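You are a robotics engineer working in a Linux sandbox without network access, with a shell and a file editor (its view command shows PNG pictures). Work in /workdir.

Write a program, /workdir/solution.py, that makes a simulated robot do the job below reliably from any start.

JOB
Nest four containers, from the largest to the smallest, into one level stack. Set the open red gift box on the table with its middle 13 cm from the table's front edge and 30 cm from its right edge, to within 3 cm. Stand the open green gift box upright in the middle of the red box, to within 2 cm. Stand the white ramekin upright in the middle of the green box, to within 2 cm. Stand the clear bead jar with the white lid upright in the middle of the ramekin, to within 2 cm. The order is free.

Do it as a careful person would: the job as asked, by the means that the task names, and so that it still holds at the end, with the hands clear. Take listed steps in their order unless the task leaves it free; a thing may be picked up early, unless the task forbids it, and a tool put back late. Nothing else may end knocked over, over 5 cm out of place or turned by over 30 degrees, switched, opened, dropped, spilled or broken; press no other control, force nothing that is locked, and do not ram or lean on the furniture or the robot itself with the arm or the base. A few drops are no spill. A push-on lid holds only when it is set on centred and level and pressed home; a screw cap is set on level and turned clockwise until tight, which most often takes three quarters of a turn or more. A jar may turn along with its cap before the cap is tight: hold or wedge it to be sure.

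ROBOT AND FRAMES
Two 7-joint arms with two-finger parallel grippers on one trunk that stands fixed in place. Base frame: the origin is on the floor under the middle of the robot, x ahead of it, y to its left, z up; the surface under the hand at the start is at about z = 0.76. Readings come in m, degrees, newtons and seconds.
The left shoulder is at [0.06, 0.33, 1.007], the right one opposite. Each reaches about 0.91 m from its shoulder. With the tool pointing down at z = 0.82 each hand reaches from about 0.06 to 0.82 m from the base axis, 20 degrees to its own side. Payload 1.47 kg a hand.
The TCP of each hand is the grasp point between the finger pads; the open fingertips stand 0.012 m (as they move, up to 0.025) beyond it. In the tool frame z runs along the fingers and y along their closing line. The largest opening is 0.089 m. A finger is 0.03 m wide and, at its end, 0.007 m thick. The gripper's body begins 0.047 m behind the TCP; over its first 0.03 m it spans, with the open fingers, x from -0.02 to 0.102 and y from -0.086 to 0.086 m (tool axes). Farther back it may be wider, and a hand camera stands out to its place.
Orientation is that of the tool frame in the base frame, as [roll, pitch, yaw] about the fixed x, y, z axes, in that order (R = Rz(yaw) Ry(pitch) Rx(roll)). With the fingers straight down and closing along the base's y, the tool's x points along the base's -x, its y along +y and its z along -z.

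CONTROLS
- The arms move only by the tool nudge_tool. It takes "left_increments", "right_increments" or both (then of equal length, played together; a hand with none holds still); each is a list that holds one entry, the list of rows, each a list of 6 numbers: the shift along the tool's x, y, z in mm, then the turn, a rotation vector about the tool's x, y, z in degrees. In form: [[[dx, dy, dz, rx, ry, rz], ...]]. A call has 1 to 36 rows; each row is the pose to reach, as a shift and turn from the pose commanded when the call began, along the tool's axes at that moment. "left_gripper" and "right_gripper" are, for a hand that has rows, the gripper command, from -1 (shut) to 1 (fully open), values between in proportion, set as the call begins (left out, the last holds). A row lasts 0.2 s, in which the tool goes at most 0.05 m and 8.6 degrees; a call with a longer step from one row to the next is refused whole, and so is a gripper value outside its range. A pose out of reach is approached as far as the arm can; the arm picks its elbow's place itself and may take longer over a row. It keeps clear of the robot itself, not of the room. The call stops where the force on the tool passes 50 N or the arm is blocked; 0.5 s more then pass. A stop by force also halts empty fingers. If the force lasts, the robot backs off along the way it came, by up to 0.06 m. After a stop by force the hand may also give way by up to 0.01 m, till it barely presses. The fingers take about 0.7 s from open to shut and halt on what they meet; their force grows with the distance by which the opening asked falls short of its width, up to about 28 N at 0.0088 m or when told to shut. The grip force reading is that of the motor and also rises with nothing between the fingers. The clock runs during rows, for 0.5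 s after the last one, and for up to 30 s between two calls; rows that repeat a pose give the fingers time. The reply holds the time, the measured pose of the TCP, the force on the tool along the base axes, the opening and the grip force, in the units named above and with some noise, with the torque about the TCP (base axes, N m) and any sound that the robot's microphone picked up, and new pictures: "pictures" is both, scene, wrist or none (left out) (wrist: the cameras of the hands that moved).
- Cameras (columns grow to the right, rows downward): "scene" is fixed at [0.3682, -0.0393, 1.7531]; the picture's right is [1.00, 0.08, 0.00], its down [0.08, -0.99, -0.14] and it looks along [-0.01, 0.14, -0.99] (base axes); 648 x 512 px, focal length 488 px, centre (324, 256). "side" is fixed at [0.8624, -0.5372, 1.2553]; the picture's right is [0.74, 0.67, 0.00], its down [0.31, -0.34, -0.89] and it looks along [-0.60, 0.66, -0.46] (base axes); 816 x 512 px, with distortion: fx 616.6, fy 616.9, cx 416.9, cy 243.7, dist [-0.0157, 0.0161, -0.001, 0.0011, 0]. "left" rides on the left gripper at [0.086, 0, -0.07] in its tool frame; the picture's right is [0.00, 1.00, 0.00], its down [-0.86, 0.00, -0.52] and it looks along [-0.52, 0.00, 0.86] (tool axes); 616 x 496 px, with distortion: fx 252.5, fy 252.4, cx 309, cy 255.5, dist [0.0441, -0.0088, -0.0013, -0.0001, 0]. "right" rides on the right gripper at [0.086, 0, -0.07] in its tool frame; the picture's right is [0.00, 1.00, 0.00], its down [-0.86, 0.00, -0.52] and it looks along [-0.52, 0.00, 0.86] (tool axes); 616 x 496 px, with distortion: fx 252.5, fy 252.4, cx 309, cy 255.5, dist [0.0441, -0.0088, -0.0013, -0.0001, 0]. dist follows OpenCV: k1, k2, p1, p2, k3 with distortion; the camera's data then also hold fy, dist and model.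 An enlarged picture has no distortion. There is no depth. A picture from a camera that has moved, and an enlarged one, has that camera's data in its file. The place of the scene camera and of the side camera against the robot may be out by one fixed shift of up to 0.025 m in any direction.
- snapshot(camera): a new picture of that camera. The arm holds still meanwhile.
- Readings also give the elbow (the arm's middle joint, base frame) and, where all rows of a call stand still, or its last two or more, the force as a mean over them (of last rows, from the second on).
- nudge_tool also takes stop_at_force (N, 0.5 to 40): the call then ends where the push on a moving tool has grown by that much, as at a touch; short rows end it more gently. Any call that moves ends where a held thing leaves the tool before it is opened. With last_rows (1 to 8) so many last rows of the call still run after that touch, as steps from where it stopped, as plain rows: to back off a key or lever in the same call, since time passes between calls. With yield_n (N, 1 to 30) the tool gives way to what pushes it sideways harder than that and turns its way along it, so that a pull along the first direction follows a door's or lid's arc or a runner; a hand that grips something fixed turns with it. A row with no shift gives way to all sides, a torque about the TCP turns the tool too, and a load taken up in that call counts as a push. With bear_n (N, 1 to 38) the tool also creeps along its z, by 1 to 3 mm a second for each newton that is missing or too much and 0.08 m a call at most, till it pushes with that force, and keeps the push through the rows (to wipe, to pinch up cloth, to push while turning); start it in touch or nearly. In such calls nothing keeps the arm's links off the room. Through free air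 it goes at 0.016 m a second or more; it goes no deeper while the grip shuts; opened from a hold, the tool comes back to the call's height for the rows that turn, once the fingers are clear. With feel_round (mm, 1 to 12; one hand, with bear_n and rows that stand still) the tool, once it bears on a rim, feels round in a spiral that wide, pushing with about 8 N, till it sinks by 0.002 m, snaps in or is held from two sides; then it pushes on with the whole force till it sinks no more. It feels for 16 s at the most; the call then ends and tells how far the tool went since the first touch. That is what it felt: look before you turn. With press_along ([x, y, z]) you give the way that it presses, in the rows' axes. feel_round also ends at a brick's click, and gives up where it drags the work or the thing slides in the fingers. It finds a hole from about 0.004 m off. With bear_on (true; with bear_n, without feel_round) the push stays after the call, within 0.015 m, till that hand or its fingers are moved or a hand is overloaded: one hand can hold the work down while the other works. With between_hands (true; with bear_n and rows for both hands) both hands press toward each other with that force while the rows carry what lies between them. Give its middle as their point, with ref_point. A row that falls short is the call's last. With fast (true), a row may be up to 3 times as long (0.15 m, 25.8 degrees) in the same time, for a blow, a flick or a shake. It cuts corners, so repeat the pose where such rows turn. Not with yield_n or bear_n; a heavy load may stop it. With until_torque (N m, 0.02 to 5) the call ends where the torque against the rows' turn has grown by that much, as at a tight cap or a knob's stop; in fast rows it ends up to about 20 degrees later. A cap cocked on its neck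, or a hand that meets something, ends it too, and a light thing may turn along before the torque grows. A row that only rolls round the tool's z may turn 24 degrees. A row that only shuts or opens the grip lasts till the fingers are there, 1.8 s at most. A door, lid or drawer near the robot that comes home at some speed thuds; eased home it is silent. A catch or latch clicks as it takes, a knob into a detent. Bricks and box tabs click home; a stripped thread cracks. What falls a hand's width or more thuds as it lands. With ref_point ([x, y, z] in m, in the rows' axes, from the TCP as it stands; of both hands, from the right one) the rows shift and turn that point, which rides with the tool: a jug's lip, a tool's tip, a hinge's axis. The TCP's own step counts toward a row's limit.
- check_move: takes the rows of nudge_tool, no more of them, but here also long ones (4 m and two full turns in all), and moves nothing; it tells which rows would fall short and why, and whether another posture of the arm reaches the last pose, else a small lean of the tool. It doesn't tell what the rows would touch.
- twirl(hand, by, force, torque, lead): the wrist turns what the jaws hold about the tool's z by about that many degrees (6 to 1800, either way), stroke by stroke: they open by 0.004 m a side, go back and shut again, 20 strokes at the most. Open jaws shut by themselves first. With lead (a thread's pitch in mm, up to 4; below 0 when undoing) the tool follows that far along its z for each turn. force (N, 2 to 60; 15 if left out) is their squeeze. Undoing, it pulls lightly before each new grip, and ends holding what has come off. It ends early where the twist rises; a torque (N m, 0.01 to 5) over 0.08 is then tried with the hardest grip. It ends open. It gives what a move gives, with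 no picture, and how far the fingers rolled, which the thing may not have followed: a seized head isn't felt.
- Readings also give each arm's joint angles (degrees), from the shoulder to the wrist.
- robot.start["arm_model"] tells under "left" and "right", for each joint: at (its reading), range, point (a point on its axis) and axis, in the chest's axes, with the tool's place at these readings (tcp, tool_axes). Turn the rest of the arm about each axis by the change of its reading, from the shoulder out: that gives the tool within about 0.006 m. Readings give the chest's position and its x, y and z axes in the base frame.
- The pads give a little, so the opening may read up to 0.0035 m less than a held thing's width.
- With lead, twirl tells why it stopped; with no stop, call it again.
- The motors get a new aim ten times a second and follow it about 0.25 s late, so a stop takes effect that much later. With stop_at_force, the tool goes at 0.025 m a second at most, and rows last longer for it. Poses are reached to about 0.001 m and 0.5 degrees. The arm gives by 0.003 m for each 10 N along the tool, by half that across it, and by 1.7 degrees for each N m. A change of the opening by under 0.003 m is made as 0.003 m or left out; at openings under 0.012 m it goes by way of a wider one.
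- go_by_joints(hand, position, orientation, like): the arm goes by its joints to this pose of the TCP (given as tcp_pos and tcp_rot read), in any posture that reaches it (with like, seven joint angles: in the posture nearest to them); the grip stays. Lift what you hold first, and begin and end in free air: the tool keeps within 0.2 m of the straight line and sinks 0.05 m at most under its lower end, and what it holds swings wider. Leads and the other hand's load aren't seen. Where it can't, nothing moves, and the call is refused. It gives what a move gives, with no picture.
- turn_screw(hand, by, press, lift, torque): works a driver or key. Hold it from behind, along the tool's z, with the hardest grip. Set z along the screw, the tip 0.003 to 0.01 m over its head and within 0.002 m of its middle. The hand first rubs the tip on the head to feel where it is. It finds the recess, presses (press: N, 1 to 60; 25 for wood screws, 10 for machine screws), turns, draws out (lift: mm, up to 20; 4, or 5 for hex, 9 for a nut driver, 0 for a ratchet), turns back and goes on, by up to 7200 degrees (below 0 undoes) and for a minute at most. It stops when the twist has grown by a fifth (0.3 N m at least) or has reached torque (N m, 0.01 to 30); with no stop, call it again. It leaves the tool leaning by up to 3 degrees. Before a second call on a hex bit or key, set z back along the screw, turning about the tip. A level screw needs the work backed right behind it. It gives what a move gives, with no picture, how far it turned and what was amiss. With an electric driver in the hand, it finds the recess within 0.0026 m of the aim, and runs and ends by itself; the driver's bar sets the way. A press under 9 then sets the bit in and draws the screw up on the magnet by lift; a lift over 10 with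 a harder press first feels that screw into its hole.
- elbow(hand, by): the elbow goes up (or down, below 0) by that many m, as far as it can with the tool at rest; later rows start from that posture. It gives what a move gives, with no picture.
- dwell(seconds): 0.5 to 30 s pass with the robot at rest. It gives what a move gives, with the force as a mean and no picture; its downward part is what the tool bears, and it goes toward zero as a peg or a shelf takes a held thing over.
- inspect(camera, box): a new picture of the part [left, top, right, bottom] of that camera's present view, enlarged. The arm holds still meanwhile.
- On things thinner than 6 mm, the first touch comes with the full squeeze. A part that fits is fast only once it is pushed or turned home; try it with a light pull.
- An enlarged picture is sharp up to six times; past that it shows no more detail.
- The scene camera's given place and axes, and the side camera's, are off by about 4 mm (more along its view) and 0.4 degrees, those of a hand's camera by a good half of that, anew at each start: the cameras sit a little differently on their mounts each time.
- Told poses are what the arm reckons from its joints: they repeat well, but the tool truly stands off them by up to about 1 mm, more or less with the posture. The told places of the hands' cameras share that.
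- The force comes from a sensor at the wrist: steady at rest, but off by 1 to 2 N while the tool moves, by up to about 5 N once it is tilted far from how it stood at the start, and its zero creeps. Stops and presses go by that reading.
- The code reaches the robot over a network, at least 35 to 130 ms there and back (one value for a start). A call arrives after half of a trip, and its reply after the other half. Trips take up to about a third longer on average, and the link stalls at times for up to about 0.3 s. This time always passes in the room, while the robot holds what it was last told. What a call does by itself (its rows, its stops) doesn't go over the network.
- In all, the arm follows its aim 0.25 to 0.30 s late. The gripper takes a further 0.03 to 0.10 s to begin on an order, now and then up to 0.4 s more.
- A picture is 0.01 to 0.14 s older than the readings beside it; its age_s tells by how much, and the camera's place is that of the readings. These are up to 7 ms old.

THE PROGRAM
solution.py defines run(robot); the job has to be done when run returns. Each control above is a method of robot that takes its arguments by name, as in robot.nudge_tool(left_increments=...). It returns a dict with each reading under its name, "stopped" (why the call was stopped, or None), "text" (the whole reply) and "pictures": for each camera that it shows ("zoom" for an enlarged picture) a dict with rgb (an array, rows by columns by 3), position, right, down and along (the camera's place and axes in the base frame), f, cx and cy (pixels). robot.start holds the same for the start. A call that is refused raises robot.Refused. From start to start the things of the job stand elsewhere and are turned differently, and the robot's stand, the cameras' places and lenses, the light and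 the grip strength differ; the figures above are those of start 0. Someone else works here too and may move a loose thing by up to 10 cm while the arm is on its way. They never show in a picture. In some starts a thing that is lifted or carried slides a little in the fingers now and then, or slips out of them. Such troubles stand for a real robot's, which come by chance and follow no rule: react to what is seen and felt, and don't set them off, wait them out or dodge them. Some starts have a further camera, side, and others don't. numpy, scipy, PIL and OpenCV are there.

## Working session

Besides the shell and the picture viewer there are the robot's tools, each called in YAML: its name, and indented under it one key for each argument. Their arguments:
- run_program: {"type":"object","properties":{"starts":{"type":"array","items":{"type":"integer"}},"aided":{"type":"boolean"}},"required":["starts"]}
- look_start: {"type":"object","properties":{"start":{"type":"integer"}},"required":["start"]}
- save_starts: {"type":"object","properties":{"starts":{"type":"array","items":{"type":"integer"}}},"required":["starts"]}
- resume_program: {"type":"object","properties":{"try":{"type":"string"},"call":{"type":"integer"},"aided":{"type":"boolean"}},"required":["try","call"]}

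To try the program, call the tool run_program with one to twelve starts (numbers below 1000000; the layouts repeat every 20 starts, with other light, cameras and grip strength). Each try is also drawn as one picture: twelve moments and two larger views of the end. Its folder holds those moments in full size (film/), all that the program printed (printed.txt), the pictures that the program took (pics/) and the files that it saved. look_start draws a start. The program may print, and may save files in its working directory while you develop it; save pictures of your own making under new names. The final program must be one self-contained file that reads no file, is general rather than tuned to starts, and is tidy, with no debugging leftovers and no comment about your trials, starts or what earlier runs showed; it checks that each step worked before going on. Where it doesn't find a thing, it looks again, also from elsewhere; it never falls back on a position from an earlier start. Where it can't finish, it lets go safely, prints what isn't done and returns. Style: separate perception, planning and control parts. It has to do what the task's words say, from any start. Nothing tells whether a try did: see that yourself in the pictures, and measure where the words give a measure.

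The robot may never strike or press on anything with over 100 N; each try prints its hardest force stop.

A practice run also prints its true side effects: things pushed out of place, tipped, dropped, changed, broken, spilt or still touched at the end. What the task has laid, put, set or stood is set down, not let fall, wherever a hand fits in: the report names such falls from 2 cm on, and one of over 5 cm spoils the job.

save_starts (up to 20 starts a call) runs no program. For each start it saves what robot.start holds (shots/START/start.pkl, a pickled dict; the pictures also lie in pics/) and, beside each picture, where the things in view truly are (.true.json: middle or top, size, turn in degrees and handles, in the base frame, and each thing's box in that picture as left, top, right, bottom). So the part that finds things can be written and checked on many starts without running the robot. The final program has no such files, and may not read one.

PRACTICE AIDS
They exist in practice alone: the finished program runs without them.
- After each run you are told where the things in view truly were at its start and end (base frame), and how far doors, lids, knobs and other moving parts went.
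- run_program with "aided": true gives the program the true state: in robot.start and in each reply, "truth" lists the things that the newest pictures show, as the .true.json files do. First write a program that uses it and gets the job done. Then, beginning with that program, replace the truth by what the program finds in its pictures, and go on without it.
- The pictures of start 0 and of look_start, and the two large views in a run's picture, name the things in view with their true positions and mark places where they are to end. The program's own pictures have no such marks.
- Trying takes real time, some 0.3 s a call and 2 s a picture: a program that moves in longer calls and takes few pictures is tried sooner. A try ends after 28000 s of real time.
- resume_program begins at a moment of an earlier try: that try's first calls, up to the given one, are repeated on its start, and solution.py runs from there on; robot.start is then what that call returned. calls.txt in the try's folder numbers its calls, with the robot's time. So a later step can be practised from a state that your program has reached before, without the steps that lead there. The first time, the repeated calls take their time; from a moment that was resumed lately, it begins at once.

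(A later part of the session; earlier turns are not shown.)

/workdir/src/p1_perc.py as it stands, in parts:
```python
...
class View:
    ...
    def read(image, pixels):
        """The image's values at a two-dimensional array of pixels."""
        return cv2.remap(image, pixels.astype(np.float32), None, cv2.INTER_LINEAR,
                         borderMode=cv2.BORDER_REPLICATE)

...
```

View /workdir/runs/005_start3/film.png

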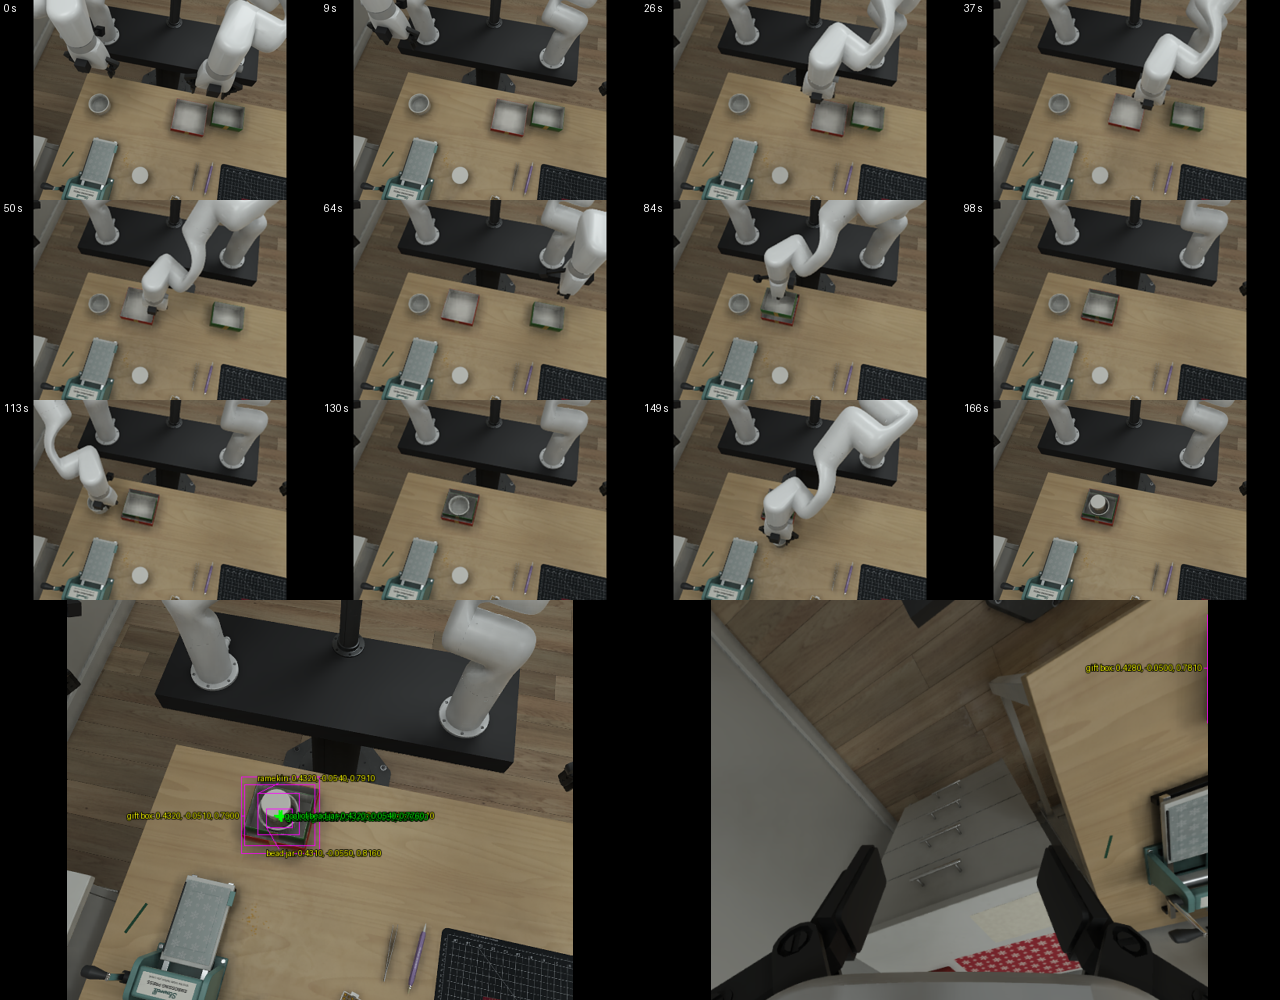

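run_program:
  starts: [0,1,2,5,6,7,8,9]
  aided: true

```text
start 0: the program ran to its end; ended at 157 s after 94 calls; force stops 0; side effects: none; picture: runs/006_start0/film.png
truly, at the start (base frame, m): gift box middle [0.38, 0.17, 0.781], turned -90.0 degrees; table front strip top [0.385, 0.55, 0.76], turned -90.0 degrees; gift box middle [0.367, 0.355, 0.786], turned -90.0 degrees; gift box top [0.38, 0.17, 0.764], turned -90.0 degrees; ramekin middle [0.444, -0.203, 0.783], turned -36.0 degrees; green parcel top [0.367, 0.355, 0.764], turned -90.0 degrees; bead jar middle [0.665, -0.022, 0.8], turned 143.0 degrees; dish top [0.444, -0.203, 0.768], turned -36.0 degrees; gem picker pen middle [0.612, 0.29, 0.765], turned 83.0 degrees; tweezer leg middle [0.621, 0.237, 0.764], turned to -0.0 degrees (shut 0.0, open 5.0); steel tweezers middle [0.612, 0.232, 0.764], turned 177.0 degrees; glue cap middle [0.715, 0.31, 0.77], turned -90.0 degrees; embossing folder lid middle [0.639, -0.154, 0.798], turned to -0.0 degrees (shut 0.0, open 115.0); press bed middle [0.64, -0.155, 0.791], slid to 0.0 (shut 0.0, open 0.21); press crank middle [0.765, -0.253, 0.884], turned to 0.0 degrees (shut 0.0, open 360.0); gold gem box lid middle [0.723, 0.175, 0.776], turned to -0.0 degrees (shut 0.0, open 150.0)
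truly, at the end (base frame, m): gift box middle [0.379, -0.049, 0.781], turned -90.0 degrees; table front strip top [0.385, 0.55, 0.76], turned -90.0 degrees; gift box middle [0.376, -0.05, 0.79], turned -90.0 degrees; gift box top [0.379, -0.049, 0.764], turned -90.0 degrees; ramekin middle [0.375, -0.047, 0.791], turned -38.0 degrees; green parcel top [0.376, -0.05, 0.768], turned -90.0 degrees; bead jar middle [0.375, -0.047, 0.816], turned 143.0 degrees; dish top [0.375, -0.047, 0.776], turned -38.0 degrees; gem picker pen middle [0.612, 0.29, 0.765], turned 83.0 degrees
truly, parts that move: tweezer leg turns from 0 (shut) to 5 (open) degrees: -0 at the start, -0 to -0 on the way, -0 at the end; embossing folder lid turns from 0 (shut) to 115 (open) degrees: -0 at the start, -0 to -0 on the way, -0 at the end; press bed slides from 0 (shut) to 210 (open) mm: 0 at the start, 0 to 0 on the way, 0 at the end; press crank turns from 0 (shut) to 360 (open) degrees: 0 at the start, 0 to 0 on the way, 0 at the end; gold gem box lid turns from 0 (shut) to 150 (open) degrees: -0 at the start, -0 to -0 on the way, -0 at the end; press roller turns from 0 (shut) to 360 (open) degrees: 0 at the start, 0 to 0 on the way, 0 at the end; star punch lever turns from 0 (shut) to 21 (open) degrees: -0 at the start, -0 to -0 on the way, -0 at the end; hole punch lever turns from 0 (shut) to 21 (open) degrees: -0 at the start, -0 to -0 on the way, -0 at the end
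All four containers are nested in their place.
time 157 cpu 9

start 1: the program ran to its end; ended at 167 s after 109 calls; force stops 0; side effects: none; picture: runs/006_start1/film.png
truly, at the start (base frame, m): gift box middle [0.406, 0.119, 0.781], turned -60.0 degrees; table front strip top [0.385, 0.5, 0.76], turned -90.0 degrees; gift box middle [0.364, 0.324, 0.786], turned -90.0 degrees; gift box top [0.406, 0.119, 0.764], turned -60.0 degrees; ramekin middle [0.514, -0.304, 0.783], turned -28.0 degrees; green parcel top [0.364, 0.324, 0.764], turned -90.0 degrees; bead jar middle [0.607, 0.031, 0.8], turned -100.0 degrees; dish top [0.514, -0.304, 0.768], turned -28.0 degrees; press crank middle [0.765, -0.303, 0.884], turned to 0.0 degrees (shut 0.0, open 360.0); embossing folder lid middle [0.639, -0.204, 0.798], turned to -0.0 degrees (shut 0.0, open 115.0); green card offcut middle [0.66, -0.345, 0.76], turned -19.0 degrees; press bed middle [0.64, -0.205, 0.791], slid to 0.0 (shut 0.0, open 0.21); press roller middle [0.765, -0.205, 0.817], turned to 0.0 degrees (shut 0.0, open 360.0); bead jar lid middle [0.607, 0.031, 0.838], turned -100.0 degrees; cream card sheet middle [0.73, -0.6, 0.821], its own corners [[0.651, -0.499, 0.82], [0.662, -0.709, 0.82], [0.809, -0.701, 0.82], [0.798, -0.491, 0.82]], 100% lying open; steel tweezers middle [0.612, 0.183, 0.764], turned 177.0 degrees
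truly, at the end (base frame, m): gift box middle [0.388, -0.1, 0.781], turned -90.0 degrees; table front strip top [0.385, 0.5, 0.76], turned -90.0 degrees; gift box middle [0.384, -0.1, 0.79], turned -90.0 degrees; gift box top [0.388, -0.1, 0.764], turned -90.0 degrees; ramekin middle [0.384, -0.103, 0.791], turned -27.0 degrees; green parcel top [0.384, -0.1, 0.768], turned -90.0 degrees; bead jar middle [0.381, -0.103, 0.816], turned -99.0 degrees; dish top [0.384, -0.103, 0.776], turned -27.0 degrees; bead jar lid middle [0.381, -0.103, 0.854], turned -99.0 degrees
truly, parts that move: press crank turns from 0 (shut) to 360 (open) degrees: 0 at the start, 0 to 0 on the way, 0 at the end; embossing folder lid turns from 0 (shut) to 115 (open) degrees: -0 at the start, -0 to -0 on the way, -0 at the end; press bed slides from 0 (shut) to 210 (open) mm: 0 at the start, 0 to 0 on the way, 0 at the end; press roller turns from 0 (shut) to 360 (open) degrees: 0 at the start, 0 to 0 on the way, 0 at the end; tweezer leg turns from 0 (shut) to 5 (open) degrees: -0 at the start, -0 to -0 on the way, -0 at the end; gold gem box lid turns from 0 (shut) to 150 (open) degrees: -0 at the start, -0 to -0 on the way, -0 at the end; star punch lever turns from 0 (shut) to 21 (open) degrees: -0 at the start, -0 to -0 on the way, -0 at the end; hole punch lever turns from 0 (shut) to 21 (open) degrees: -0 at the start, -0 to -0 on the way, -0 at the end
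Looking again: the red box is no longer where it was.
All four containers are nested in their place.
time 167 cpu 10

start 2: the program ran to its end; ended at 165 s after 101 calls; force stops 0; side effects: none; picture: runs/006_start2/film.png
truly, at the start (base frame, m): gift box middle [0.353, 0.131, 0.781], turned -89.0 degrees; table front strip top [0.385, 0.5, 0.76], turned -90.0 degrees; gift box middle [0.331, 0.286, 0.786], turned -90.0 degrees; gift box top [0.353, 0.131, 0.764], turned -89.0 degrees; ramekin middle [0.406, -0.246, 0.783], turned -170.0 degrees; green parcel top [0.331, 0.286, 0.764], turned -90.0 degrees; bead jar middle [0.623, 0.105, 0.8], turned -54.0 degrees; dish top [0.406, -0.246, 0.768], turned -170.0 degrees; embossing folder lid middle [0.639, -0.204, 0.798], turned to -0.0 degrees (shut 0.0, open 115.0); press bed middle [0.64, -0.205, 0.791], slid to 0.0 (shut 0.0, open 0.21); press crank middle [0.765, -0.303, 0.884], turned to 0.0 degrees (shut 0.0, open 360.0); green card offcut middle [0.66, -0.345, 0.76], turned -19.0 degrees; press roller middle [0.765, -0.205, 0.817], turned to 0.0 degrees (shut 0.0, open 360.0); bead jar lid middle [0.623, 0.105, 0.838], turned -54.0 degrees; gem picker pen middle [0.612, 0.24, 0.765], turned 83.0 degrees; steel tweezers middle [0.612, 0.182, 0.764], turned 177.0 degrees
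truly, at the end (base frame, m): gift box middle [0.379, -0.099, 0.781], turned -90.0 degrees; table front strip top [0.385, 0.5, 0.76], turned -90.0 degrees; gift box middle [0.375, -0.099, 0.79], turned -91.0 degrees; gift box top [0.379, -0.099, 0.764], turned -90.0 degrees; ramekin middle [0.374, -0.095, 0.791], turned -169.0 degrees; green parcel top [0.375, -0.099, 0.768], turned -91.0 degrees; bead jar middle [0.373, -0.096, 0.816], turned -54.0 degrees; dish top [0.374, -0.095, 0.776], turned -169.0 degrees; bead jar lid middle [0.373, -0.096, 0.854], turned -54.0 degrees
truly, parts that move: embossing folder lid turns from 0 (shut) to 115 (open) degrees: -0 at the start, -0 to -0 on the way, -0 at the end; press bed slides from 0 (shut) to 210 (open) mm: 0 at the start, 0 to 0 on the way, 0 at the end; press crank turns from 0 (shut) to 360 (open) degrees: 0 at the start, 0 to 0 on the way, 0 at the end; press roller turns from 0 (shut) to 360 (open) degrees: 0 at the start, 0 to 0 on the way, 0 at the end; tweezer leg turns from 0 (shut) to 5 (open) degrees: -0 at the start, -0 to -0 on the way, -0 at the end; gold gem box lid turns from 0 (shut) to 150 (open) degrees: -0 at the start, -0 to -0 on the way, -0 at the end
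Looking again: the red box is no longer where it was.
All four containers are nested in their place.
time 164 cpu 10

start 5: the program ran to its end; ended at 158 s after 93 calls; force stops 0; side effects: none; picture: runs/006_start5/film.png
truly, at the start (base frame, m): gift box middle [0.424, 0.102, 0.781], turned 112.0 degrees; table front strip top [0.385, 0.5, 0.76], turned -90.0 degrees; gift box middle [0.441, 0.29, 0.786], turned -90.0 degrees; gift box top [0.424, 0.102, 0.764], turned 112.0 degrees; ramekin middle [0.445, -0.264, 0.783], turned -94.0 degrees; green parcel top [0.441, 0.29, 0.764], turned -90.0 degrees; bead jar middle [0.641, 0.123, 0.8], turned -170.0 degrees; dish top [0.445, -0.264, 0.768], turned -94.0 degrees; embossing folder lid middle [0.639, -0.204, 0.798], turned to -0.0 degrees (shut 0.0, open 115.0); press bed middle [0.64, -0.205, 0.791], slid to 0.0 (shut 0.0, open 0.21); bead jar lid middle [0.641, 0.123, 0.838], turned -170.0 degrees; steel tweezers middle [0.612, 0.182, 0.764], turned 177.0 degrees; tweezer leg middle [0.621, 0.187, 0.764], turned to -0.0 degrees (shut 0.0, open 5.0); green card offcut middle [0.66, -0.345, 0.76], turned -19.0 degrees; gem picker pen middle [0.612, 0.24, 0.765], turned 83.0 degrees; press crank middle [0.765, -0.303, 0.884], turned to 0.0 degrees (shut 0.0, open 360.0)
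truly, at the end (base frame, m): gift box middle [0.383, -0.099, 0.781], turned 90.0 degrees; table front strip top [0.385, 0.5, 0.76], turned -90.0 degrees; gift box middle [0.387, -0.099, 0.79], turned -90.0 degrees; gift box top [0.383, -0.099, 0.764], turned 90.0 degrees; ramekin middle [0.388, -0.102, 0.791], turned -92.0 degrees; green parcel top [0.387, -0.099, 0.768], turned -90.0 degrees; bead jar middle [0.383, -0.101, 0.816], turned -169.0 degrees; dish top [0.388, -0.102, 0.776], turned -92.0 degrees; bead jar lid middle [0.383, -0.101, 0.854], turned -169.0 degrees
truly, parts that move: embossing folder lid turns from 0 (shut) to 115 (open) degrees: -0 at the start, -0 to -0 on the way, -0 at the end; press bed slides from 0 (shut) to 210 (open) mm: 0 at the start, 0 to 0 on the way, 0 at the end; tweezer leg turns from 0 (shut) to 5 (open) degrees: -0 at the start, -0 to -0 on the way, -0 at the end; press crank turns from 0 (shut) to 360 (open) degrees: 0 at the start, 0 to 0 on the way, 0 at the end; gold gem box lid turns from 0 (shut) to 150 (open) degrees: -0 at the start, -0 to -0 on the way, -0 at the end; press roller turns from 0 (shut) to 360 (open) degrees: 0 at the start, 0 to 0 on the way, 0 at the end; star punch lever turns from 0 (shut) to 21 (open) degrees: -0 at the start, -0 to -0 on the way, -0 at the end
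All four containers are nested in their place.
time 158 cpu 9

start 6: the program ran to its end; ended at 160 s after 101 calls; force stops 0; side effects: none; picture: runs/006_start6/film.png
truly, at the start (base frame, m): gift box middle [0.33, 0.12, 0.781], turned -90.0 degrees; table front strip top [0.335, 0.5, 0.76], turned -90.0 degrees; gift box middle [0.319, 0.315, 0.786], turned -90.0 degrees; gift box top [0.33, 0.12, 0.764], turned -90.0 degrees; ramekin middle [0.281, -0.236, 0.783], turned -165.0 degrees; green parcel top [0.319, 0.315, 0.764], turned -90.0 degrees; bead jar middle [0.631, 0.003, 0.8], turned -142.0 degrees; dish top [0.281, -0.236, 0.768], turned -165.0 degrees; gem picker pen middle [0.562, 0.24, 0.765], turned 83.0 degrees; tweezer leg middle [0.571, 0.187, 0.764], turned to -0.0 degrees (shut 0.0, open 5.0); steel tweezers middle [0.562, 0.182, 0.764], turned 177.0 degrees; embossing folder lid middle [0.589, -0.204, 0.798], turned to -0.0 degrees (shut 0.0, open 115.0); press bed middle [0.59, -0.205, 0.791], slid to 0.0 (shut 0.0, open 0.21); bead jar lid middle [0.631, 0.003, 0.838], turned -142.0 degrees; press crank middle [0.715, -0.303, 0.884], turned to 0.0 degrees (shut 0.0, open 360.0); glue cap middle [0.665, 0.26, 0.77], turned -90.0 degrees
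truly, at the end (base frame, m): gift box middle [0.33, -0.101, 0.781], turned -90.0 degrees; table front strip top [0.335, 0.5, 0.76], turned -90.0 degrees; gift box middle [0.326, -0.101, 0.79], turned -90.0 degrees; gift box top [0.33, -0.101, 0.764], turned -90.0 degrees; ramekin middle [0.326, -0.104, 0.791], turned -105.0 degrees; green parcel top [0.326, -0.101, 0.768], turned -90.0 degrees; bead jar middle [0.325, -0.105, 0.816], turned -142.0 degrees; dish top [0.326, -0.104, 0.776], turned -105.0 degrees; green card offcut middle [0.61, -0.345, 0.76], turned -19.0 degrees; bead jar lid middle [0.325, -0.105, 0.854], turned -142.0 degrees; craft mat middle [0.642, 0.5, 0.761], turned -90.0 degrees; craft glue bottle middle [0.671, 0.497, 0.774], turned -57.0 degrees; cream card sheet middle [0.68, -0.6, 0.821], its own corners [[0.601, -0.499, 0.82], [0.611, -0.709, 0.82], [0.759, -0.701, 0.82], [0.748, -0.491, 0.82]], 100% lying open; rainbow gift tag middle [0.656, 0.542, 0.763], turned -83.0 degrees; gem picker pen middle [0.562, 0.24, 0.765], turned 83.0 degrees; red gift tag middle [0.667, 0.415, 0.762], turned -88.0 degrees
truly, parts that move: tweezer leg turns from 0 (shut) to 5 (open) degrees: -0 at the start, -0 to -0 on the way, -0 at the end; embossing folder lid turns from 0 (shut) to 115 (open) degrees: -0 at the start, -0 to -0 on the way, -0 at the end; press bed slides from 0 (shut) to 210 (open) mm: 0 at the start, 0 to 0 on the way, 0 at the end; press crank turns from 0 (shut) to 360 (open) degrees: 0 at the start, 0 to 0 on the way, 0 at the end; gold gem box lid turns from 0 (shut) to 150 (open) degrees: -0 at the start, -0 to -0 on the way, -0 at the end; press roller turns from 0 (shut) to 360 (open) degrees: 0 at the start, 0 to 0 on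 the way, 0 at the end; hole punch lever turns from 0 (shut) to 21 (open) degrees: -0 at the start, -0 to -0 on the way, -0 at the end; star punch lever turns from 0 (shut) to 21 (open) degrees: -0 at the start, -0 to -0 on the way, -0 at the end
Looking again: the red box is no longer where it was.
All four containers are nested in their place.
time 160 cpu 9

start 7: the program ran to its end; ended at 162 s after 100 calls; force stops 0; side effects: none; picture: runs/006_start7/film.png
truly, at the start (base frame, m): gift box middle [0.371, 0.063, 0.781], turned -178.0 degrees; table front strip top [0.385, 0.45, 0.76], turned -90.0 degrees; gift box middle [0.419, 0.238, 0.786], turned -90.0 degrees; gift box top [0.371, 0.063, 0.764], turned -178.0 degrees; ramekin middle [0.461, -0.339, 0.783], turned 169.0 degrees; green parcel top [0.419, 0.238, 0.764], turned -90.0 degrees; bead jar middle [0.523, 0.047, 0.8], turned 47.0 degrees; dish top [0.461, -0.339, 0.768], turned 169.0 degrees; bead jar lid middle [0.523, 0.047, 0.838], turned 47.0 degrees; steel tweezers middle [0.612, 0.132, 0.764], turned 177.0 degrees; tweezer leg middle [0.621, 0.137, 0.764], turned to -0.0 degrees (shut 0.0, open 5.0); gem picker pen middle [0.612, 0.19, 0.765], turned 83.0 degrees; gold gem box lid middle [0.723, 0.075, 0.776], turned to -0.0 degrees (shut 0.0, open 150.0); glue cap middle [0.715, 0.21, 0.77], turned -90.0 degrees; embossing folder lid middle [0.639, -0.254, 0.798], turned to -0.0 degrees (shut 0.0, open 115.0); gold gem box middle [0.725, 0.075, 0.768], turned -104.0 degrees
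truly, at the end (base frame, m): gift box middle [0.383, -0.148, 0.781], turned -180.0 degrees; table front strip top [0.385, 0.45, 0.76], turned -90.0 degrees; gift box middle [0.388, -0.149, 0.79], turned -89.0 degrees; gift box top [0.383, -0.148, 0.764], turned -180.0 degrees; ramekin middle [0.388, -0.151, 0.791], turned 171.0 degrees; green parcel top [0.388, -0.149, 0.768], turned -89.0 degrees; bead jar middle [0.388, -0.152, 0.816], turned 48.0 degrees; dish top [0.388, -0.151, 0.776], turned 171.0 degrees; bead jar lid middle [0.388, -0.152, 0.854], turned 48.0 degrees; green card offcut middle [0.66, -0.395, 0.76], turned -19.0 degrees
truly, parts that move: tweezer leg turns from 0 (shut) to 5 (open) degrees: -0 at the start, -0 to -0 on the way, -0 at the end; gold gem box lid turns from 0 (shut) to 150 (open) degrees: -0 at the start, -0 to -0 on the way, -0 at the end; embossing folder lid turns from 0 (shut) to 115 (open) degrees: -0 at the start, -0 to -0 on the way, -0 at the end; press bed slides from 0 (shut) to 210 (open) mm: 0 at the start, 0 to 0 on the way, 0 at the end; press roller turns from 0 (shut) to 360 (open) degrees: 0 at the start, 0 to 0 on the way, 0 at the end; press crank turns from 0 (shut) to 360 (open) degrees: 0 at the start, 0 to 0 on the way, 0 at the end; star punch lever turns from 0 (shut) to 21 (open) degrees: -0 at the start, -0 to -0 on the way, -0 at the end; silver gem box lid turns from 0 (shut) to 150 (open) degrees: -0 at the start, -0 to -0 on the way, -0 at the end
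All four containers are nested in their place.
time 162 cpu 10

start 8: the program ran to its end; ended at 168 s after 102 calls; force stops 0; side effects: none; picture: runs/006_start8/film.png
truly, at the start (base frame, m): gift box middle [0.33, 0.07, 0.781], turned -90.0 degrees; table front strip top [0.335, 0.45, 0.76], turned -90.0 degrees; gift box middle [0.342, 0.236, 0.786], turned -90.0 degrees; gift box top [0.33, 0.07, 0.764], turned -90.0 degrees; ramekin middle [0.353, -0.318, 0.783], turned 45.0 degrees; green parcel top [0.342, 0.236, 0.764], turned -90.0 degrees; bead jar middle [0.55, -0.033, 0.8], turned 60.0 degrees; dish top [0.353, -0.318, 0.768], turned 45.0 degrees; bead jar lid middle [0.55, -0.033, 0.838], turned 60.0 degrees; embossing folder lid middle [0.589, -0.254, 0.798], turned to -0.0 degrees (shut 0.0, open 115.0); press bed middle [0.59, -0.255, 0.791], slid to 0.0 (shut 0.0, open 0.21); steel tweezers middle [0.562, 0.132, 0.764], turned 177.0 degrees; tweezer leg middle [0.571, 0.137, 0.764], turned to -0.0 degrees (shut 0.0, open 5.0); press crank middle [0.715, -0.353, 0.884], turned to 0.0 degrees (shut 0.0, open 360.0); gem picker pen middle [0.562, 0.19, 0.765], turned 83.0 degrees; press roller middle [0.715, -0.255, 0.817], turned to 0.0 degrees (shut 0.0, open 360.0)
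truly, at the end (base frame, m): gift box middle [0.332, -0.148, 0.781], turned -90.0 degrees; table front strip top [0.335, 0.45, 0.76], turned -90.0 degrees; gift box middle [0.328, -0.148, 0.79], turned -90.0 degrees; gift box top [0.332, -0.148, 0.764], turned -90.0 degrees; ramekin middle [0.327, -0.151, 0.791], turned 44.0 degrees; green parcel top [0.328, -0.148, 0.768], turned -90.0 degrees; bead jar middle [0.325, -0.151, 0.816], turned 59.0 degrees; dish top [0.327, -0.151, 0.776], turned 44.0 degrees; bead jar lid middle [0.325, -0.151, 0.854], turned 59.0 degrees; green card offcut middle [0.61, -0.395, 0.76], turned -19.0 degrees; craft mat middle [0.642, 0.45, 0.761], turned -90.0 degrees; embossing folder lid middle [0.589, -0.254, 0.798], turned to -0.0 degrees (shut 0.0, open 115.0); craft glue bottle middle [0.671, 0.447, 0.774], turned -57.0 degrees; press bed middle [0.59, -0.255, 0.791], slid to 0.0 (shut 0.0, open 0.21); rainbow gift tag middle [0.656, 0.492, 0.763], turned -83.0 degrees; press crank middle [0.715, -0.353, 0.884], turned to 0.0 degrees (shut 0.0, open 360.0)
truly, parts that move: embossing folder lid turns from 0 (shut) to 115 (open) degrees: -0 at the start, -0 to -0 on the way, -0 at the end; press bed slides from 0 (shut) to 210 (open) mm: 0 at the start, 0 to 0 on the way, 0 at the end; tweezer leg turns from 0 (shut) to 5 (open) degrees: -0 at the start, -0 to -0 on the way, -0 at the end; press crank turns from 0 (shut) to 360 (open) degrees: 0 at the start, 0 to 0 on the way, 0 at the end; press roller turns from 0 (shut) to 360 (open) degrees: 0 at the start, 0 to 0 on the way, 0 at the end; gold gem box lid turns from 0 (shut) to 150 (open) degrees: -0 at the start, -0 to -0 on the way, -0 at the end; hole punch lever turns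 from 0 (shut) to 21 (open) degrees: -0 at the start, -0 to -0 on the way, -0 at the end
Looking again: the ramekin is no longer where it was.
All four containers are nested in their place.
time 168 cpu 10

start 9: the program ran to its end; ended at 166 s after 104 calls; force stops 0; side effects: none; picture: runs/006_start9/film.png
truly, at the start (base frame, m): gift box middle [0.351, 0.063, 0.781], turned -72.0 degrees; table front strip top [0.335, 0.45, 0.76], turned -90.0 degrees; gift box middle [0.302, 0.267, 0.786], turned -90.0 degrees; gift box top [0.351, 0.063, 0.764], turned -72.0 degrees; ramekin middle [0.449, -0.329, 0.783], turned 134.0 degrees; green parcel top [0.302, 0.267, 0.764], turned -90.0 degrees; bead jar middle [0.574, -0.029, 0.8], turned -51.0 degrees; dish top [0.449, -0.329, 0.768], turned 134.0 degrees; press crank middle [0.715, -0.353, 0.884], turned to 0.0 degrees (shut 0.0, open 360.0); embossing folder lid middle [0.589, -0.254, 0.798], turned to -0.0 degrees (shut 0.0, open 115.0); press bed middle [0.59, -0.255, 0.791], slid to 0.0 (shut 0.0, open 0.21); bead jar lid middle [0.574, -0.029, 0.838], turned -51.0 degrees; press roller middle [0.715, -0.255, 0.817], turned to 0.0 degrees (shut 0.0, open 360.0); green card offcut middle [0.61, -0.395, 0.76], turned -19.0 degrees; steel tweezers middle [0.562, 0.133, 0.764], turned 177.0 degrees; tweezer leg middle [0.571, 0.137, 0.764], turned to -0.0 degrees (shut 0.0, open 5.0)
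truly, at the end (base frame, m): gift box middle [0.33, -0.15, 0.781], turned -90.0 degrees; table front strip top [0.335, 0.45, 0.76], turned -90.0 degrees; gift box middle [0.327, -0.151, 0.79], turned -91.0 degrees; gift box top [0.33, -0.15, 0.764], turned -90.0 degrees; ramekin middle [0.326, -0.153, 0.791], turned 132.0 degrees; green parcel top [0.327, -0.151, 0.768], turned -91.0 degrees; bead jar middle [0.325, -0.153, 0.816], turned -51.0 degrees; dish top [0.326, -0.153, 0.776], turned 132.0 degrees; bead jar lid middle [0.325, -0.153, 0.854], turned -51.0 degrees; green card offcut middle [0.61, -0.395, 0.76], turned -19.0 degrees; embossing folder lid middle [0.589, -0.254, 0.798], turned to -0.0 degrees (shut 0.0, open 115.0); craft mat middle [0.642, 0.45, 0.761], turned -90.0 degrees; press bed middle [0.59, -0.255, 0.791], slid to 0.0 (shut 0.0, open 0.21); craft glue bottle middle [0.671, 0.447, 0.774], turned -57.0 degrees; rainbow gift tag middle [0.656, 0.492, 0.763], turned -83.0 degrees; press crank middle [0.715, -0.353, 0.884], turned to 0.0 degrees (shut 0.0, open 360.0)
truly, parts that move: press crank turns from 0 (shut) to 360 (open) degrees: 0 at the start, 0 to 0 on the way, 0 at the end; embossing folder lid turns from 0 (shut) to 115 (open) degrees: -0 at the start, -0 to -0 on the way, -0 at the end; press bed slides from 0 (shut) to 210 (open) mm: 0 at the start, 0 to 0 on the way, 0 at the end; press roller turns from 0 (shut) to 360 (open) degrees: 0 at the start, 0 to 0 on the way, 0 at the end; tweezer leg turns from 0 (shut) to 5 (open) degrees: -0 at the start, -0 to -0 on the way, -0 at the end; gold gem box lid turns from 0 (shut) to 150 (open) degrees: -0 at the start, -0 to -0 on the way, -0 at the end; star punch lever turns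 from 0 (shut) to 21 (open) degrees: -0 at the start, -0 to -0 on the way, -0 at the end; hole punch lever turns from 0 (shut) to 21 (open) degrees: -0 at the start, -0 to -0 on the way, -0 at the end
Looking again: the red box is no longer where it was.
All four containers are nested in their place.
time 166 cpu 10
```

```bash
cd /workdir; cat > dev/summ.py <<'E'
import sys,re,glob,numpy as np
for d in sorted(sum([glob.glob(f'/workdir/runs/{a}*') for a in sys.argv[1:]],[]),key=lambda s:(s.split('/')[-1][:3],int(s.split('start')[1]))):
    try: L=open(d+'/debug.txt').read().split('\n')
    except Exception: continue
    out=[]; sup={}; holds={}; best=0; stops=0
    for l in L:
        m=re.match(r'\s+fit s([\d.]+)',l)
        if m: best=max(best,float(m[1])); continue
        m=re.match(r'\s+(track|held_pose|seek) ([a-z ]+): (None|\[)',l)
        if m:
            k=m[1][0]+':'+m[2].split()[0][:3]
            if m[3]!='None': sup[k]=min(sup.get(k,1),best)
            elif m[1]!='track': out.append(f'{m[1]} {m[2]} None')
            best=0
            if m[1]=='held_pose' and m[3]!='None':
                h=np.array(l.split('hold [')[1].rstrip(']').split(),float); holds.setdefault(m[2][:3],[]).append(h)
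        if l.startswith('SETBACK'): out.append(l[8:])
        if l.startswith('check') and 'every row' not in l: out.append('unreachable')
        if l.startswith('PLAN'):
            m=re.match(r'PLAN (\w+).* (left|right) cost ([\d.]+) heading (\S+) lean (\d+)',l)
            if float(m[3])>0.8 or m[1]=='bead': out.append(f'{m[1]} {m[2][0]} c{m[3]} h{m[4]} l{m[5]}')
        if 'stopped in' in l: stops+=1
    print(d.split('/')[-1],'stops',stops,' '.join(f'{k}{v:.2f}' for k,v in sup.items() if v<0.8),'|',' '.join(f'{k}:'+'/'.join(f'{x[2]:.0f}' for x in v) for k,v in holds.items()),'|','; '.join(out))
E
python dev/summ.py 005 006
```

```text
005_start3 stops 4  | red:35 gre:39/39/40 ram:44/44 bea:66/67/66 | the red box is no longer where it was; bead l c0.21 h-0 l12
005_start4 stops 4 t:gre0.69 | red:34 gre:39/39/39 ram:44/44 bea:67/68/68 | bead l c0.02 h-0 l0
006_start0 stops 4 t:red0.52 t:gre0.77 | red:34/50 gre:38/38/38 ram:44/44 bea:66/65/66 | bead l c0.22 h-30 l12
006_start1 stops 5 t:gre0.70 t:bea0.74 | red:34/35/33/51 gre:40/40/40 ram:44/45/46 bea:68/68/68 | the red box is no longer where it was; bead l c0.02 h0 l0
006_start2 stops 4 t:red0.58 t:gre0.68 t:bea0.76 | red:34 gre:39/39/39 ram:44/44 bea:68/69/68 | the red box is no longer where it was; bead l c0.02 h-0 l0
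006_start5 stops 4 t:gre0.70 t:bea0.79 | red:34 gre:38/39/38 ram:43/44 bea:69/68/68 | bead l c0.02 h0 l0
006_start6 stops 4 t:red0.51 t:gre0.74 | red:34 gre:40/39/39 ram:43/43 bea:66/67/67 | the red box is no longer where it was; bead l c0.14 h-0 l12
006_start7 stops 5 t:red0.53 t:gre0.71 h:ram0.79 | red:34/36/51 gre:38/59/59 ram:44/44/44/49 bea:66/68/69 | bead l c0.02 h0 l0
006_start8 stops 4 t:gre0.75 | red:34 gre:39/39/39 ram:44/44 bea:67/68/68 | the ramekin is no longer where it was; ramekin l c0.83 h-0 l3; bead r c0.02 h0 l0
006_start9 stops 4 t:red0.74 t:gre0.68 | red:33/55 gre:39/39/39 ram:44/44/44 bea:68/68/68 | the red box is no longer where it was; bead l c0.01 h-0 l0
```

```bash
cd /workdir; for s in 1 7 9; do echo == $s; grep -v "^picture" runs/006_start$s/debug.txt | awk '/PLAN red/{n++} {print}' | awk '/g-1.0/{c++} c==1' | head -22 | cut -c1-190 | grep -v "track\|^check"; done; echo == 7 green/ramekin; grep -v "^picture" runs/006_start7/debug.txt | awk '/g-1.0/{c++} c==2||c==3' | grep "held_pose\|stopped\|^t.* g -" | cut -c1-190 | head -30
```

```text
== 1
t43 left n4 g-1.0 -> [0.5077, 0.0902, 0.794] [179.9, -0.2, -147.5] w0.0027 F[0.3, -0.2, 0.3] 
t44 left n3 g -> [0.5078, 0.0906, 0.8141] [179.9, -0.2, -147.5] w0.0027 F[0.1, -0.4, -0.6] 
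      fit s0.95 v0.19 c0.71 [0.4709, 0.1488, 0.7804] yaw 32.4 tilt 0.2
   held_pose red box: [0.4709, 0.1488, 0.7804] yaw 32.4 tilt 0.2 TRUE [0.471, 0.149] z0.78 yaw -57.0 tilt 0 hold [-0.3 68.9 33.8]
t46 left n4 g -> [0.4916, 0.0497, 0.8099] [179.8, 0.2, -149.9] w0.0027 F[0.1, -0.1, -0.8] 
      fit s0.99 v0.21 c0.66 [0.4578, 0.1095, 0.7753] yaw 30.0 tilt 0.9
   held_pose red box: [0.4578, 0.1095, 0.7753] yaw 30.0 tilt 0.9 TRUE [0.457, 0.109] z0.775 yaw -60.0 tilt 0 hold [-0.6 68.5 34.8]
t50 left n17 g -> [0.3807, -0.1686, 0.8127] [180.0, -0.4, 180.0] w0.0032 F[0.6, 1.0, 2.8] 
t51 left n6 g -> [0.38, -0.1693, 0.8124] [-179.9, -0.4, 180.0] w0.0027 F[-0.1, 0.3, 1.9] stopped in row 2 (left hand): the force on the tool changed by as much as w
      fit s0.86 v0.19 c0.61 [0.381, -0.1007, 0.7791] yaw -0.0 tilt 0.5
   held_pose red box: [0.381, -0.1007, 0.7791] yaw -0.0 tilt 0.5 TRUE [0.387, -0.1] z0.76 yaw -90.0 tilt 0 hold [-1.3 68.7 33.2]
t52 left n1 g -> [0.381, -0.169, 0.82] [180.0, -0.9, 180.0] w0.0027 F[0.3, -0.1, -0.9] 
t53 left n8 g -> [0.381, -0.169, 0.8122] [-179.9, -0.5, -180.0] w0.0027 F[0.2, -0.5, 0.0] stopped in row 4 (left hand): the force on the tool changed by as much as w
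      fit s0.81 v0.21 c0.56 [0.3817, -0.1004, 0.778] yaw -0.0 tilt 1.0
      fit s0.74 v0.30 c0.46 [0.3843, -0.1004, 0.7715] yaw -0.0 tilt 0.4
      fit s0.99 v0.37 c0.50 [0.388, -0.1004, 0.7606] yaw -0.1 tilt 0.3
   held_pose red box: [0.388, -0.1004, 0.7606] yaw -0.1 tilt 0.3 TRUE [0.388, -0.1] z0.76 yaw -90.0 tilt 0 hold [-7.5 68.7 51.4]
t55 left n4 g-0.64 -> [0.3801, -0.1689, 0.8123] [-179.9, -0.5, -180.0] w0.0159 F[0.2, -0.2, 0.1] 
t57 left n7 g -> [0.3817, -0.1683, 0.9802] [-179.9, -0.5, -180.0] w0.0159 F[0.0, -0.4, -0.1] 
t58 left n3 g1.0 -> [0.4082, -0.1004, 0.9802] [-180.0, 0.0, -179.9] w0.0888 F[0.0, -0.5, 0.0] 
      fit s0.99 v1.00 c0.23 [0.3883, -0.1001, 0.7598] yaw -0.1 tilt 0.0
== 7
t34 left n4 g-1.0 -> [0.3736, -0.0057, 0.7943] [180.0, 0.1, -177.4] w0.0028 F[-0.3, 0.1, 0.1] 
t35 left n3 g -> [0.3738, -0.0063, 0.8142] [179.8, 0.1, -177.9] w0.0028 F[0.1, -0.2, -1.1] 
      fit s1.00 v0.22 c0.57 [0.3706, 0.0622, 0.78] yaw 2.3 tilt 0.1
   held_pose red box: [0.3706, 0.0622, 0.78] yaw 2.3 tilt 0.1 TRUE [0.371, 0.063] z0.78 yaw -178.0 tilt 0 hold [ 0.8 68.4 34.4]
t40 left n17 g -> [0.3827, -0.2176, 0.8102] [179.8, 0.0, -179.7] w0.0028 F[-0.3, -0.1, 0.0] 
t41 left n6 g -> [0.3835, -0.2175, 0.8105] [179.8, 0.0, -179.7] w0.0028 F[-0.6, 0.1, 0.0] stopped in row 2 (left hand): the force on the tool changed by as much as w
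      fit s0.87 v0.22 c0.60 [0.3812, -0.1484, 0.7749] yaw 0.5 tilt 1.2
   held_pose red box: [0.3812, -0.1484, 0.7749] yaw 0.5 tilt 1.2 TRUE [0.383, -0.148] z0.76 yaw -180.0 tilt 0 hold [ 1.9 68.9 35.9]
t42 left n1 g -> [0.3836, -0.2169, 0.8182] [179.9, 0.0, -179.7] w0.0028 F[0.2, 0.0, -0.7] 
t43 left n7 g -> [0.3836, -0.217, 0.8103] [179.9, -0.1, -179.6] w0.0028 F[0.2, -0.1, 0.2] stopped in row 4 (left hand): the force on the tool changed by as much as w
      fit s0.68 v0.26 c0.47 [0.3811, -0.1481, 0.7747] yaw 0.6 tilt 1.1
      fit s0.72 v0.31 c0.46 [0.3805, -0.1481, 0.7697] yaw 0.6 tilt 0.7
      fit s1.00 v0.38 c0.50 [0.3838, -0.1482, 0.7592] yaw 0.6 tilt 0.4
   held_pose red box: [0.3838, -0.1482, 0.7592] yaw 0.6 tilt 0.4 TRUE [0.383, -0.148] z0.76 yaw -180.0 tilt 0 hold [-0.8 68.7 51.2]
t45 left n4 g-0.64 -> [0.3836, -0.2172, 0.8103] [179.4, -0.3, -179.7] w0.0161 F[0.1, 0.1, -0.1] 
t47 left n7 g -> [0.3846, -0.2179, 0.9794] [179.3, -0.3, -179.7] w0.0161 F[0.1, -0.4, -0.3] 
t49 left n3 g1.0 -> [0.4044, -0.148, 0.9802] [-179.5, -0.4, 179.9] w0.0889 F[0.0, 0.1, -0.2] 
      fit s0.98 v1.00 c0.22 [0.3836, -0.1491, 0.7596] yaw 0.5 tilt 0.0
      fit s0.98 v1.00 c0.22 [0.3836, -0.1491, 0.7596] yaw 0.5 tilt 0.0
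t52 left n11 g1.0 -> [0.4383, 0.236, 0.9815] [-180.0, 0.1, 179.8] w0.0889 F[0.0, 0.0, -0.1] 
== 9
t44 left n4 g-1.0 -> [0.295, 0.0507, 0.7942] [-179.8, -0.1, -161.4] w0.003 F[-0.1, 1.5, 2.4] 
t45 left n3 g -> [0.2955, 0.0507, 0.8133] [-179.8, -0.1, -161.3] w0.003 F[-0.5, 0.4, -1.1] 
      fit s1.00 v0.20 c0.72 [0.3183, -0.0147, 0.7807] yaw 19.1 tilt 0.4
   held_pose red box: [0.3183, -0.0147, 0.7807] yaw 19.1 tilt 0.4 TRUE [0.318, -0.015] z0.78 yaw -71.0 tilt 0 hold [ -0.6 -69.2  32.8]
t48 left n11 g -> [0.3315, -0.081, 0.8143] [-179.7, -0.1, 179.6] w0.003 F[-0.6, 3.8, 8.0] 
t49 left n7 g -> [0.3307, -0.0818, 0.8142] [-179.6, -0.1, 179.6] w0.003 F[-0.1, 0.0, -0.3] stopped in row 2 (left hand): the force on the tool changed by as much as w
      fit s0.80 v0.26 c0.57 [0.3271, -0.1512, 0.7806] yaw -0.1 tilt 1.2
      fit s0.67 v0.31 c0.54 [0.3296, -0.1511, 0.774] yaw -0.1 tilt 2.4
      fit s0.72 v0.40 c0.52 [0.3332, -0.151, 0.7629] yaw -0.1 tilt 3.9
      fit s1.00 v0.43 c0.53 [0.3305, -0.1512, 0.7597] yaw -0.2 tilt 0.5
   held_pose red box: [0.3305, -0.1512, 0.7597] yaw -0.2 tilt 0.5 TRUE [0.33, -0.151] z0.76 yaw -90.0 tilt 0 hold [ -0.4 -69.   55. ]
t51 left n4 g-0.64 -> [0.3304, -0.0813, 0.8144] [180.0, -0.6, 179.1] w0.0159 F[-0.1, 0.5, 0.2] 
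t53 left n7 g -> [0.3308, -0.0808, 0.9803] [-179.7, -0.5, 179.1] w0.0159 F[0.1, 0.0, 0.4] 
t54 left n3 g1.0 -> [0.3505, -0.1513, 0.9792] [179.9, 0.2, -179.8] w0.0888 F[0.0, 0.4, 0.0] 
      fit s0.98 v1.00 c0.23 [0.3304, -0.1509, 0.7598] yaw -0.2 tilt 0.0
      fit s0.98 v1.00 c0.23 [0.3304, -0.1509, 0.7598] yaw -0.2 tilt 0.0
t58 left n12 g1.0 -> [0.3336, 0.2655, 0.9801] [179.9, 0.1, -179.8] w0.0888 F[-0.5, 0.1, 0.1] 
      fit s0.99 v1.00 c0.03 [0.3026, 0.2665, 0.7599] yaw 90.3 tilt 0.0
== 7 green/ramekin
t67 left n3 g -> [0.3706, 0.2371, 0.8187] [-179.7, -0.2, -89.6] w0.0028 F[0.1, 0.5, -0.2] 
   held_pose green box: [0.42, 0.2327, 0.7808] yaw 90.8 tilt 0.6 TRUE [0.42, 0.238] z0.76 yaw -90.0 tilt 0 hold [  4.6 -49.2  38.2]
t71 left n14 g -> [0.3571, 0.0602, 0.8186] [-179.8, -0.4, -89.8] w0.0028 F[0.3, 3.1, 7.2] 
   held_pose green box: [0.4061, 0.0606, 0.7601] yaw 90.3 tilt 0.4 TRUE [0.406, 0.061] z0.76 yaw -90.0 tilt 0 hold [ -0.6 -48.8  58.6]
t75 left n17 g -> [0.3368, -0.1508, 0.8721] [179.8, -0.3, -89.9] w0.0028 F[0.2, 0.3, -0.8] 
   held_pose green box: [0.3855, -0.1498, 0.8133] yaw 90.3 tilt 0.2 TRUE [0.386, -0.15] z0.813 yaw -90.0 tilt 0 hold [ -1.2 -48.9  58.7]
t76 left n1 g -> [0.3389, -0.1487, 0.8729] [179.8, -0.4, -89.4] w0.0028 F[0.1, 0.1, -0.6] 
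t80 left n13 g -> [0.3395, -0.1499, 0.8224] [180.0, -0.5, -89.4] w0.0028 F[-0.6, 0.0, 0.7] stopped in row 13 (left hand): the force on the tool changed by as much as 
t83 left n7 g -> [0.3398, -0.1477, 0.9804] [-180.0, -0.5, -89.6] w0.0101 F[-0.1, 0.4, 0.1] 
t96 right n1 g -> [0.4628, -0.2921, 0.9409] [-177.0, -0.1, -179.9] w0.0241 F[0.2, -0.7, 0.4] 
t100 right n18 g -> [0.4616, -0.2963, 0.8545] [-177.0, -0.1, -179.9] w0.0241 F[0.1, -0.1, 0.6] 
t103 right n11 g -> [0.4613, -0.2995, 0.8014] [-176.6, 0.0, 179.6] w0.0241 F[-0.1, -0.3, 0.4] 
t107 right n3 g -> [0.462, -0.3, 0.8215] [-176.9, 0.1, 179.6] w0.0077 F[-0.1, -0.4, -1.8] 
   held_pose ramekin: [0.4613, -0.3403, 0.7798] yaw -0.0 tilt 0.5 TRUE [0.461, -0.34] z0.779 yaw 168.0 tilt 0 hold [  0.5 -38.   43.9]
t108 right n4 g -> [0.4288, -0.2696, 0.8179] [-176.9, 0.2, 179.6] w0.0077 F[-0.2, -0.3, -1.7] 
   held_pose ramekin: [0.4283, -0.3103, 0.7764] yaw -0.0 tilt 0.4 TRUE [0.428, -0.31] z0.776 yaw 168.0 tilt 0 hold [  0.4 -38.4  43.6]
t112 right n15 g -> [0.3877, -0.1131, 0.8738] [-177.2, 0.7, -180.0] w0.0077 F[0.4, -0.5, -1.0] 
   held_pose ramekin: [0.388, -0.1537, 0.8318] yaw 0.4 tilt 0.2 TRUE [0.387, -0.153] z0.831 yaw 169.0 tilt 1 hold [  0.2 -38.5  44. ]
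t114 right n1 g -> [0.3884, -0.1116, 0.8698] [-176.8, 0.9, -179.5] w0.0077 F[-0.5, -0.1, -2.0] 
t117 right n15 g -> [0.3879, -0.1111, 0.8162] [-177.2, 0.4, -179.3] w0.0077 F[-0.2, -0.2, -1.4] stopped in row 13 (right hand): the force on the tool changed by as much as
   held_pose ramekin: [0.3885, -0.1515, 0.7695] yaw 1.1 tilt 1.3 TRUE [0.388, -0.152] z0.768 yaw 170.0 tilt 1 hold [  0.2 -38.   48.6]
t121 right n7 g -> [0.3861, -0.1033, 0.9804] [-177.2, 0.3, -179.2] w0.015 F[-0.1, -0.5, 0.7] 
t132 left n2 g -> [0.5229, 0.0462, 0.9391] [-179.7, 0.1, -179.7] w0.0836 F[0.0, 0.0, 0.2] 
t135 left n11 g -> [0.5238, 0.0461, 0.8885] [-179.8, 0.1, 179.9] w0.0836 F[0.1, -0.1, 0.0] 
t138 left n14 g -> [0.5233, 0.0469, 0.8268] [179.7, 0.0, 179.9] w0.0836 F[0.0, 0.2, -0.3] 
```

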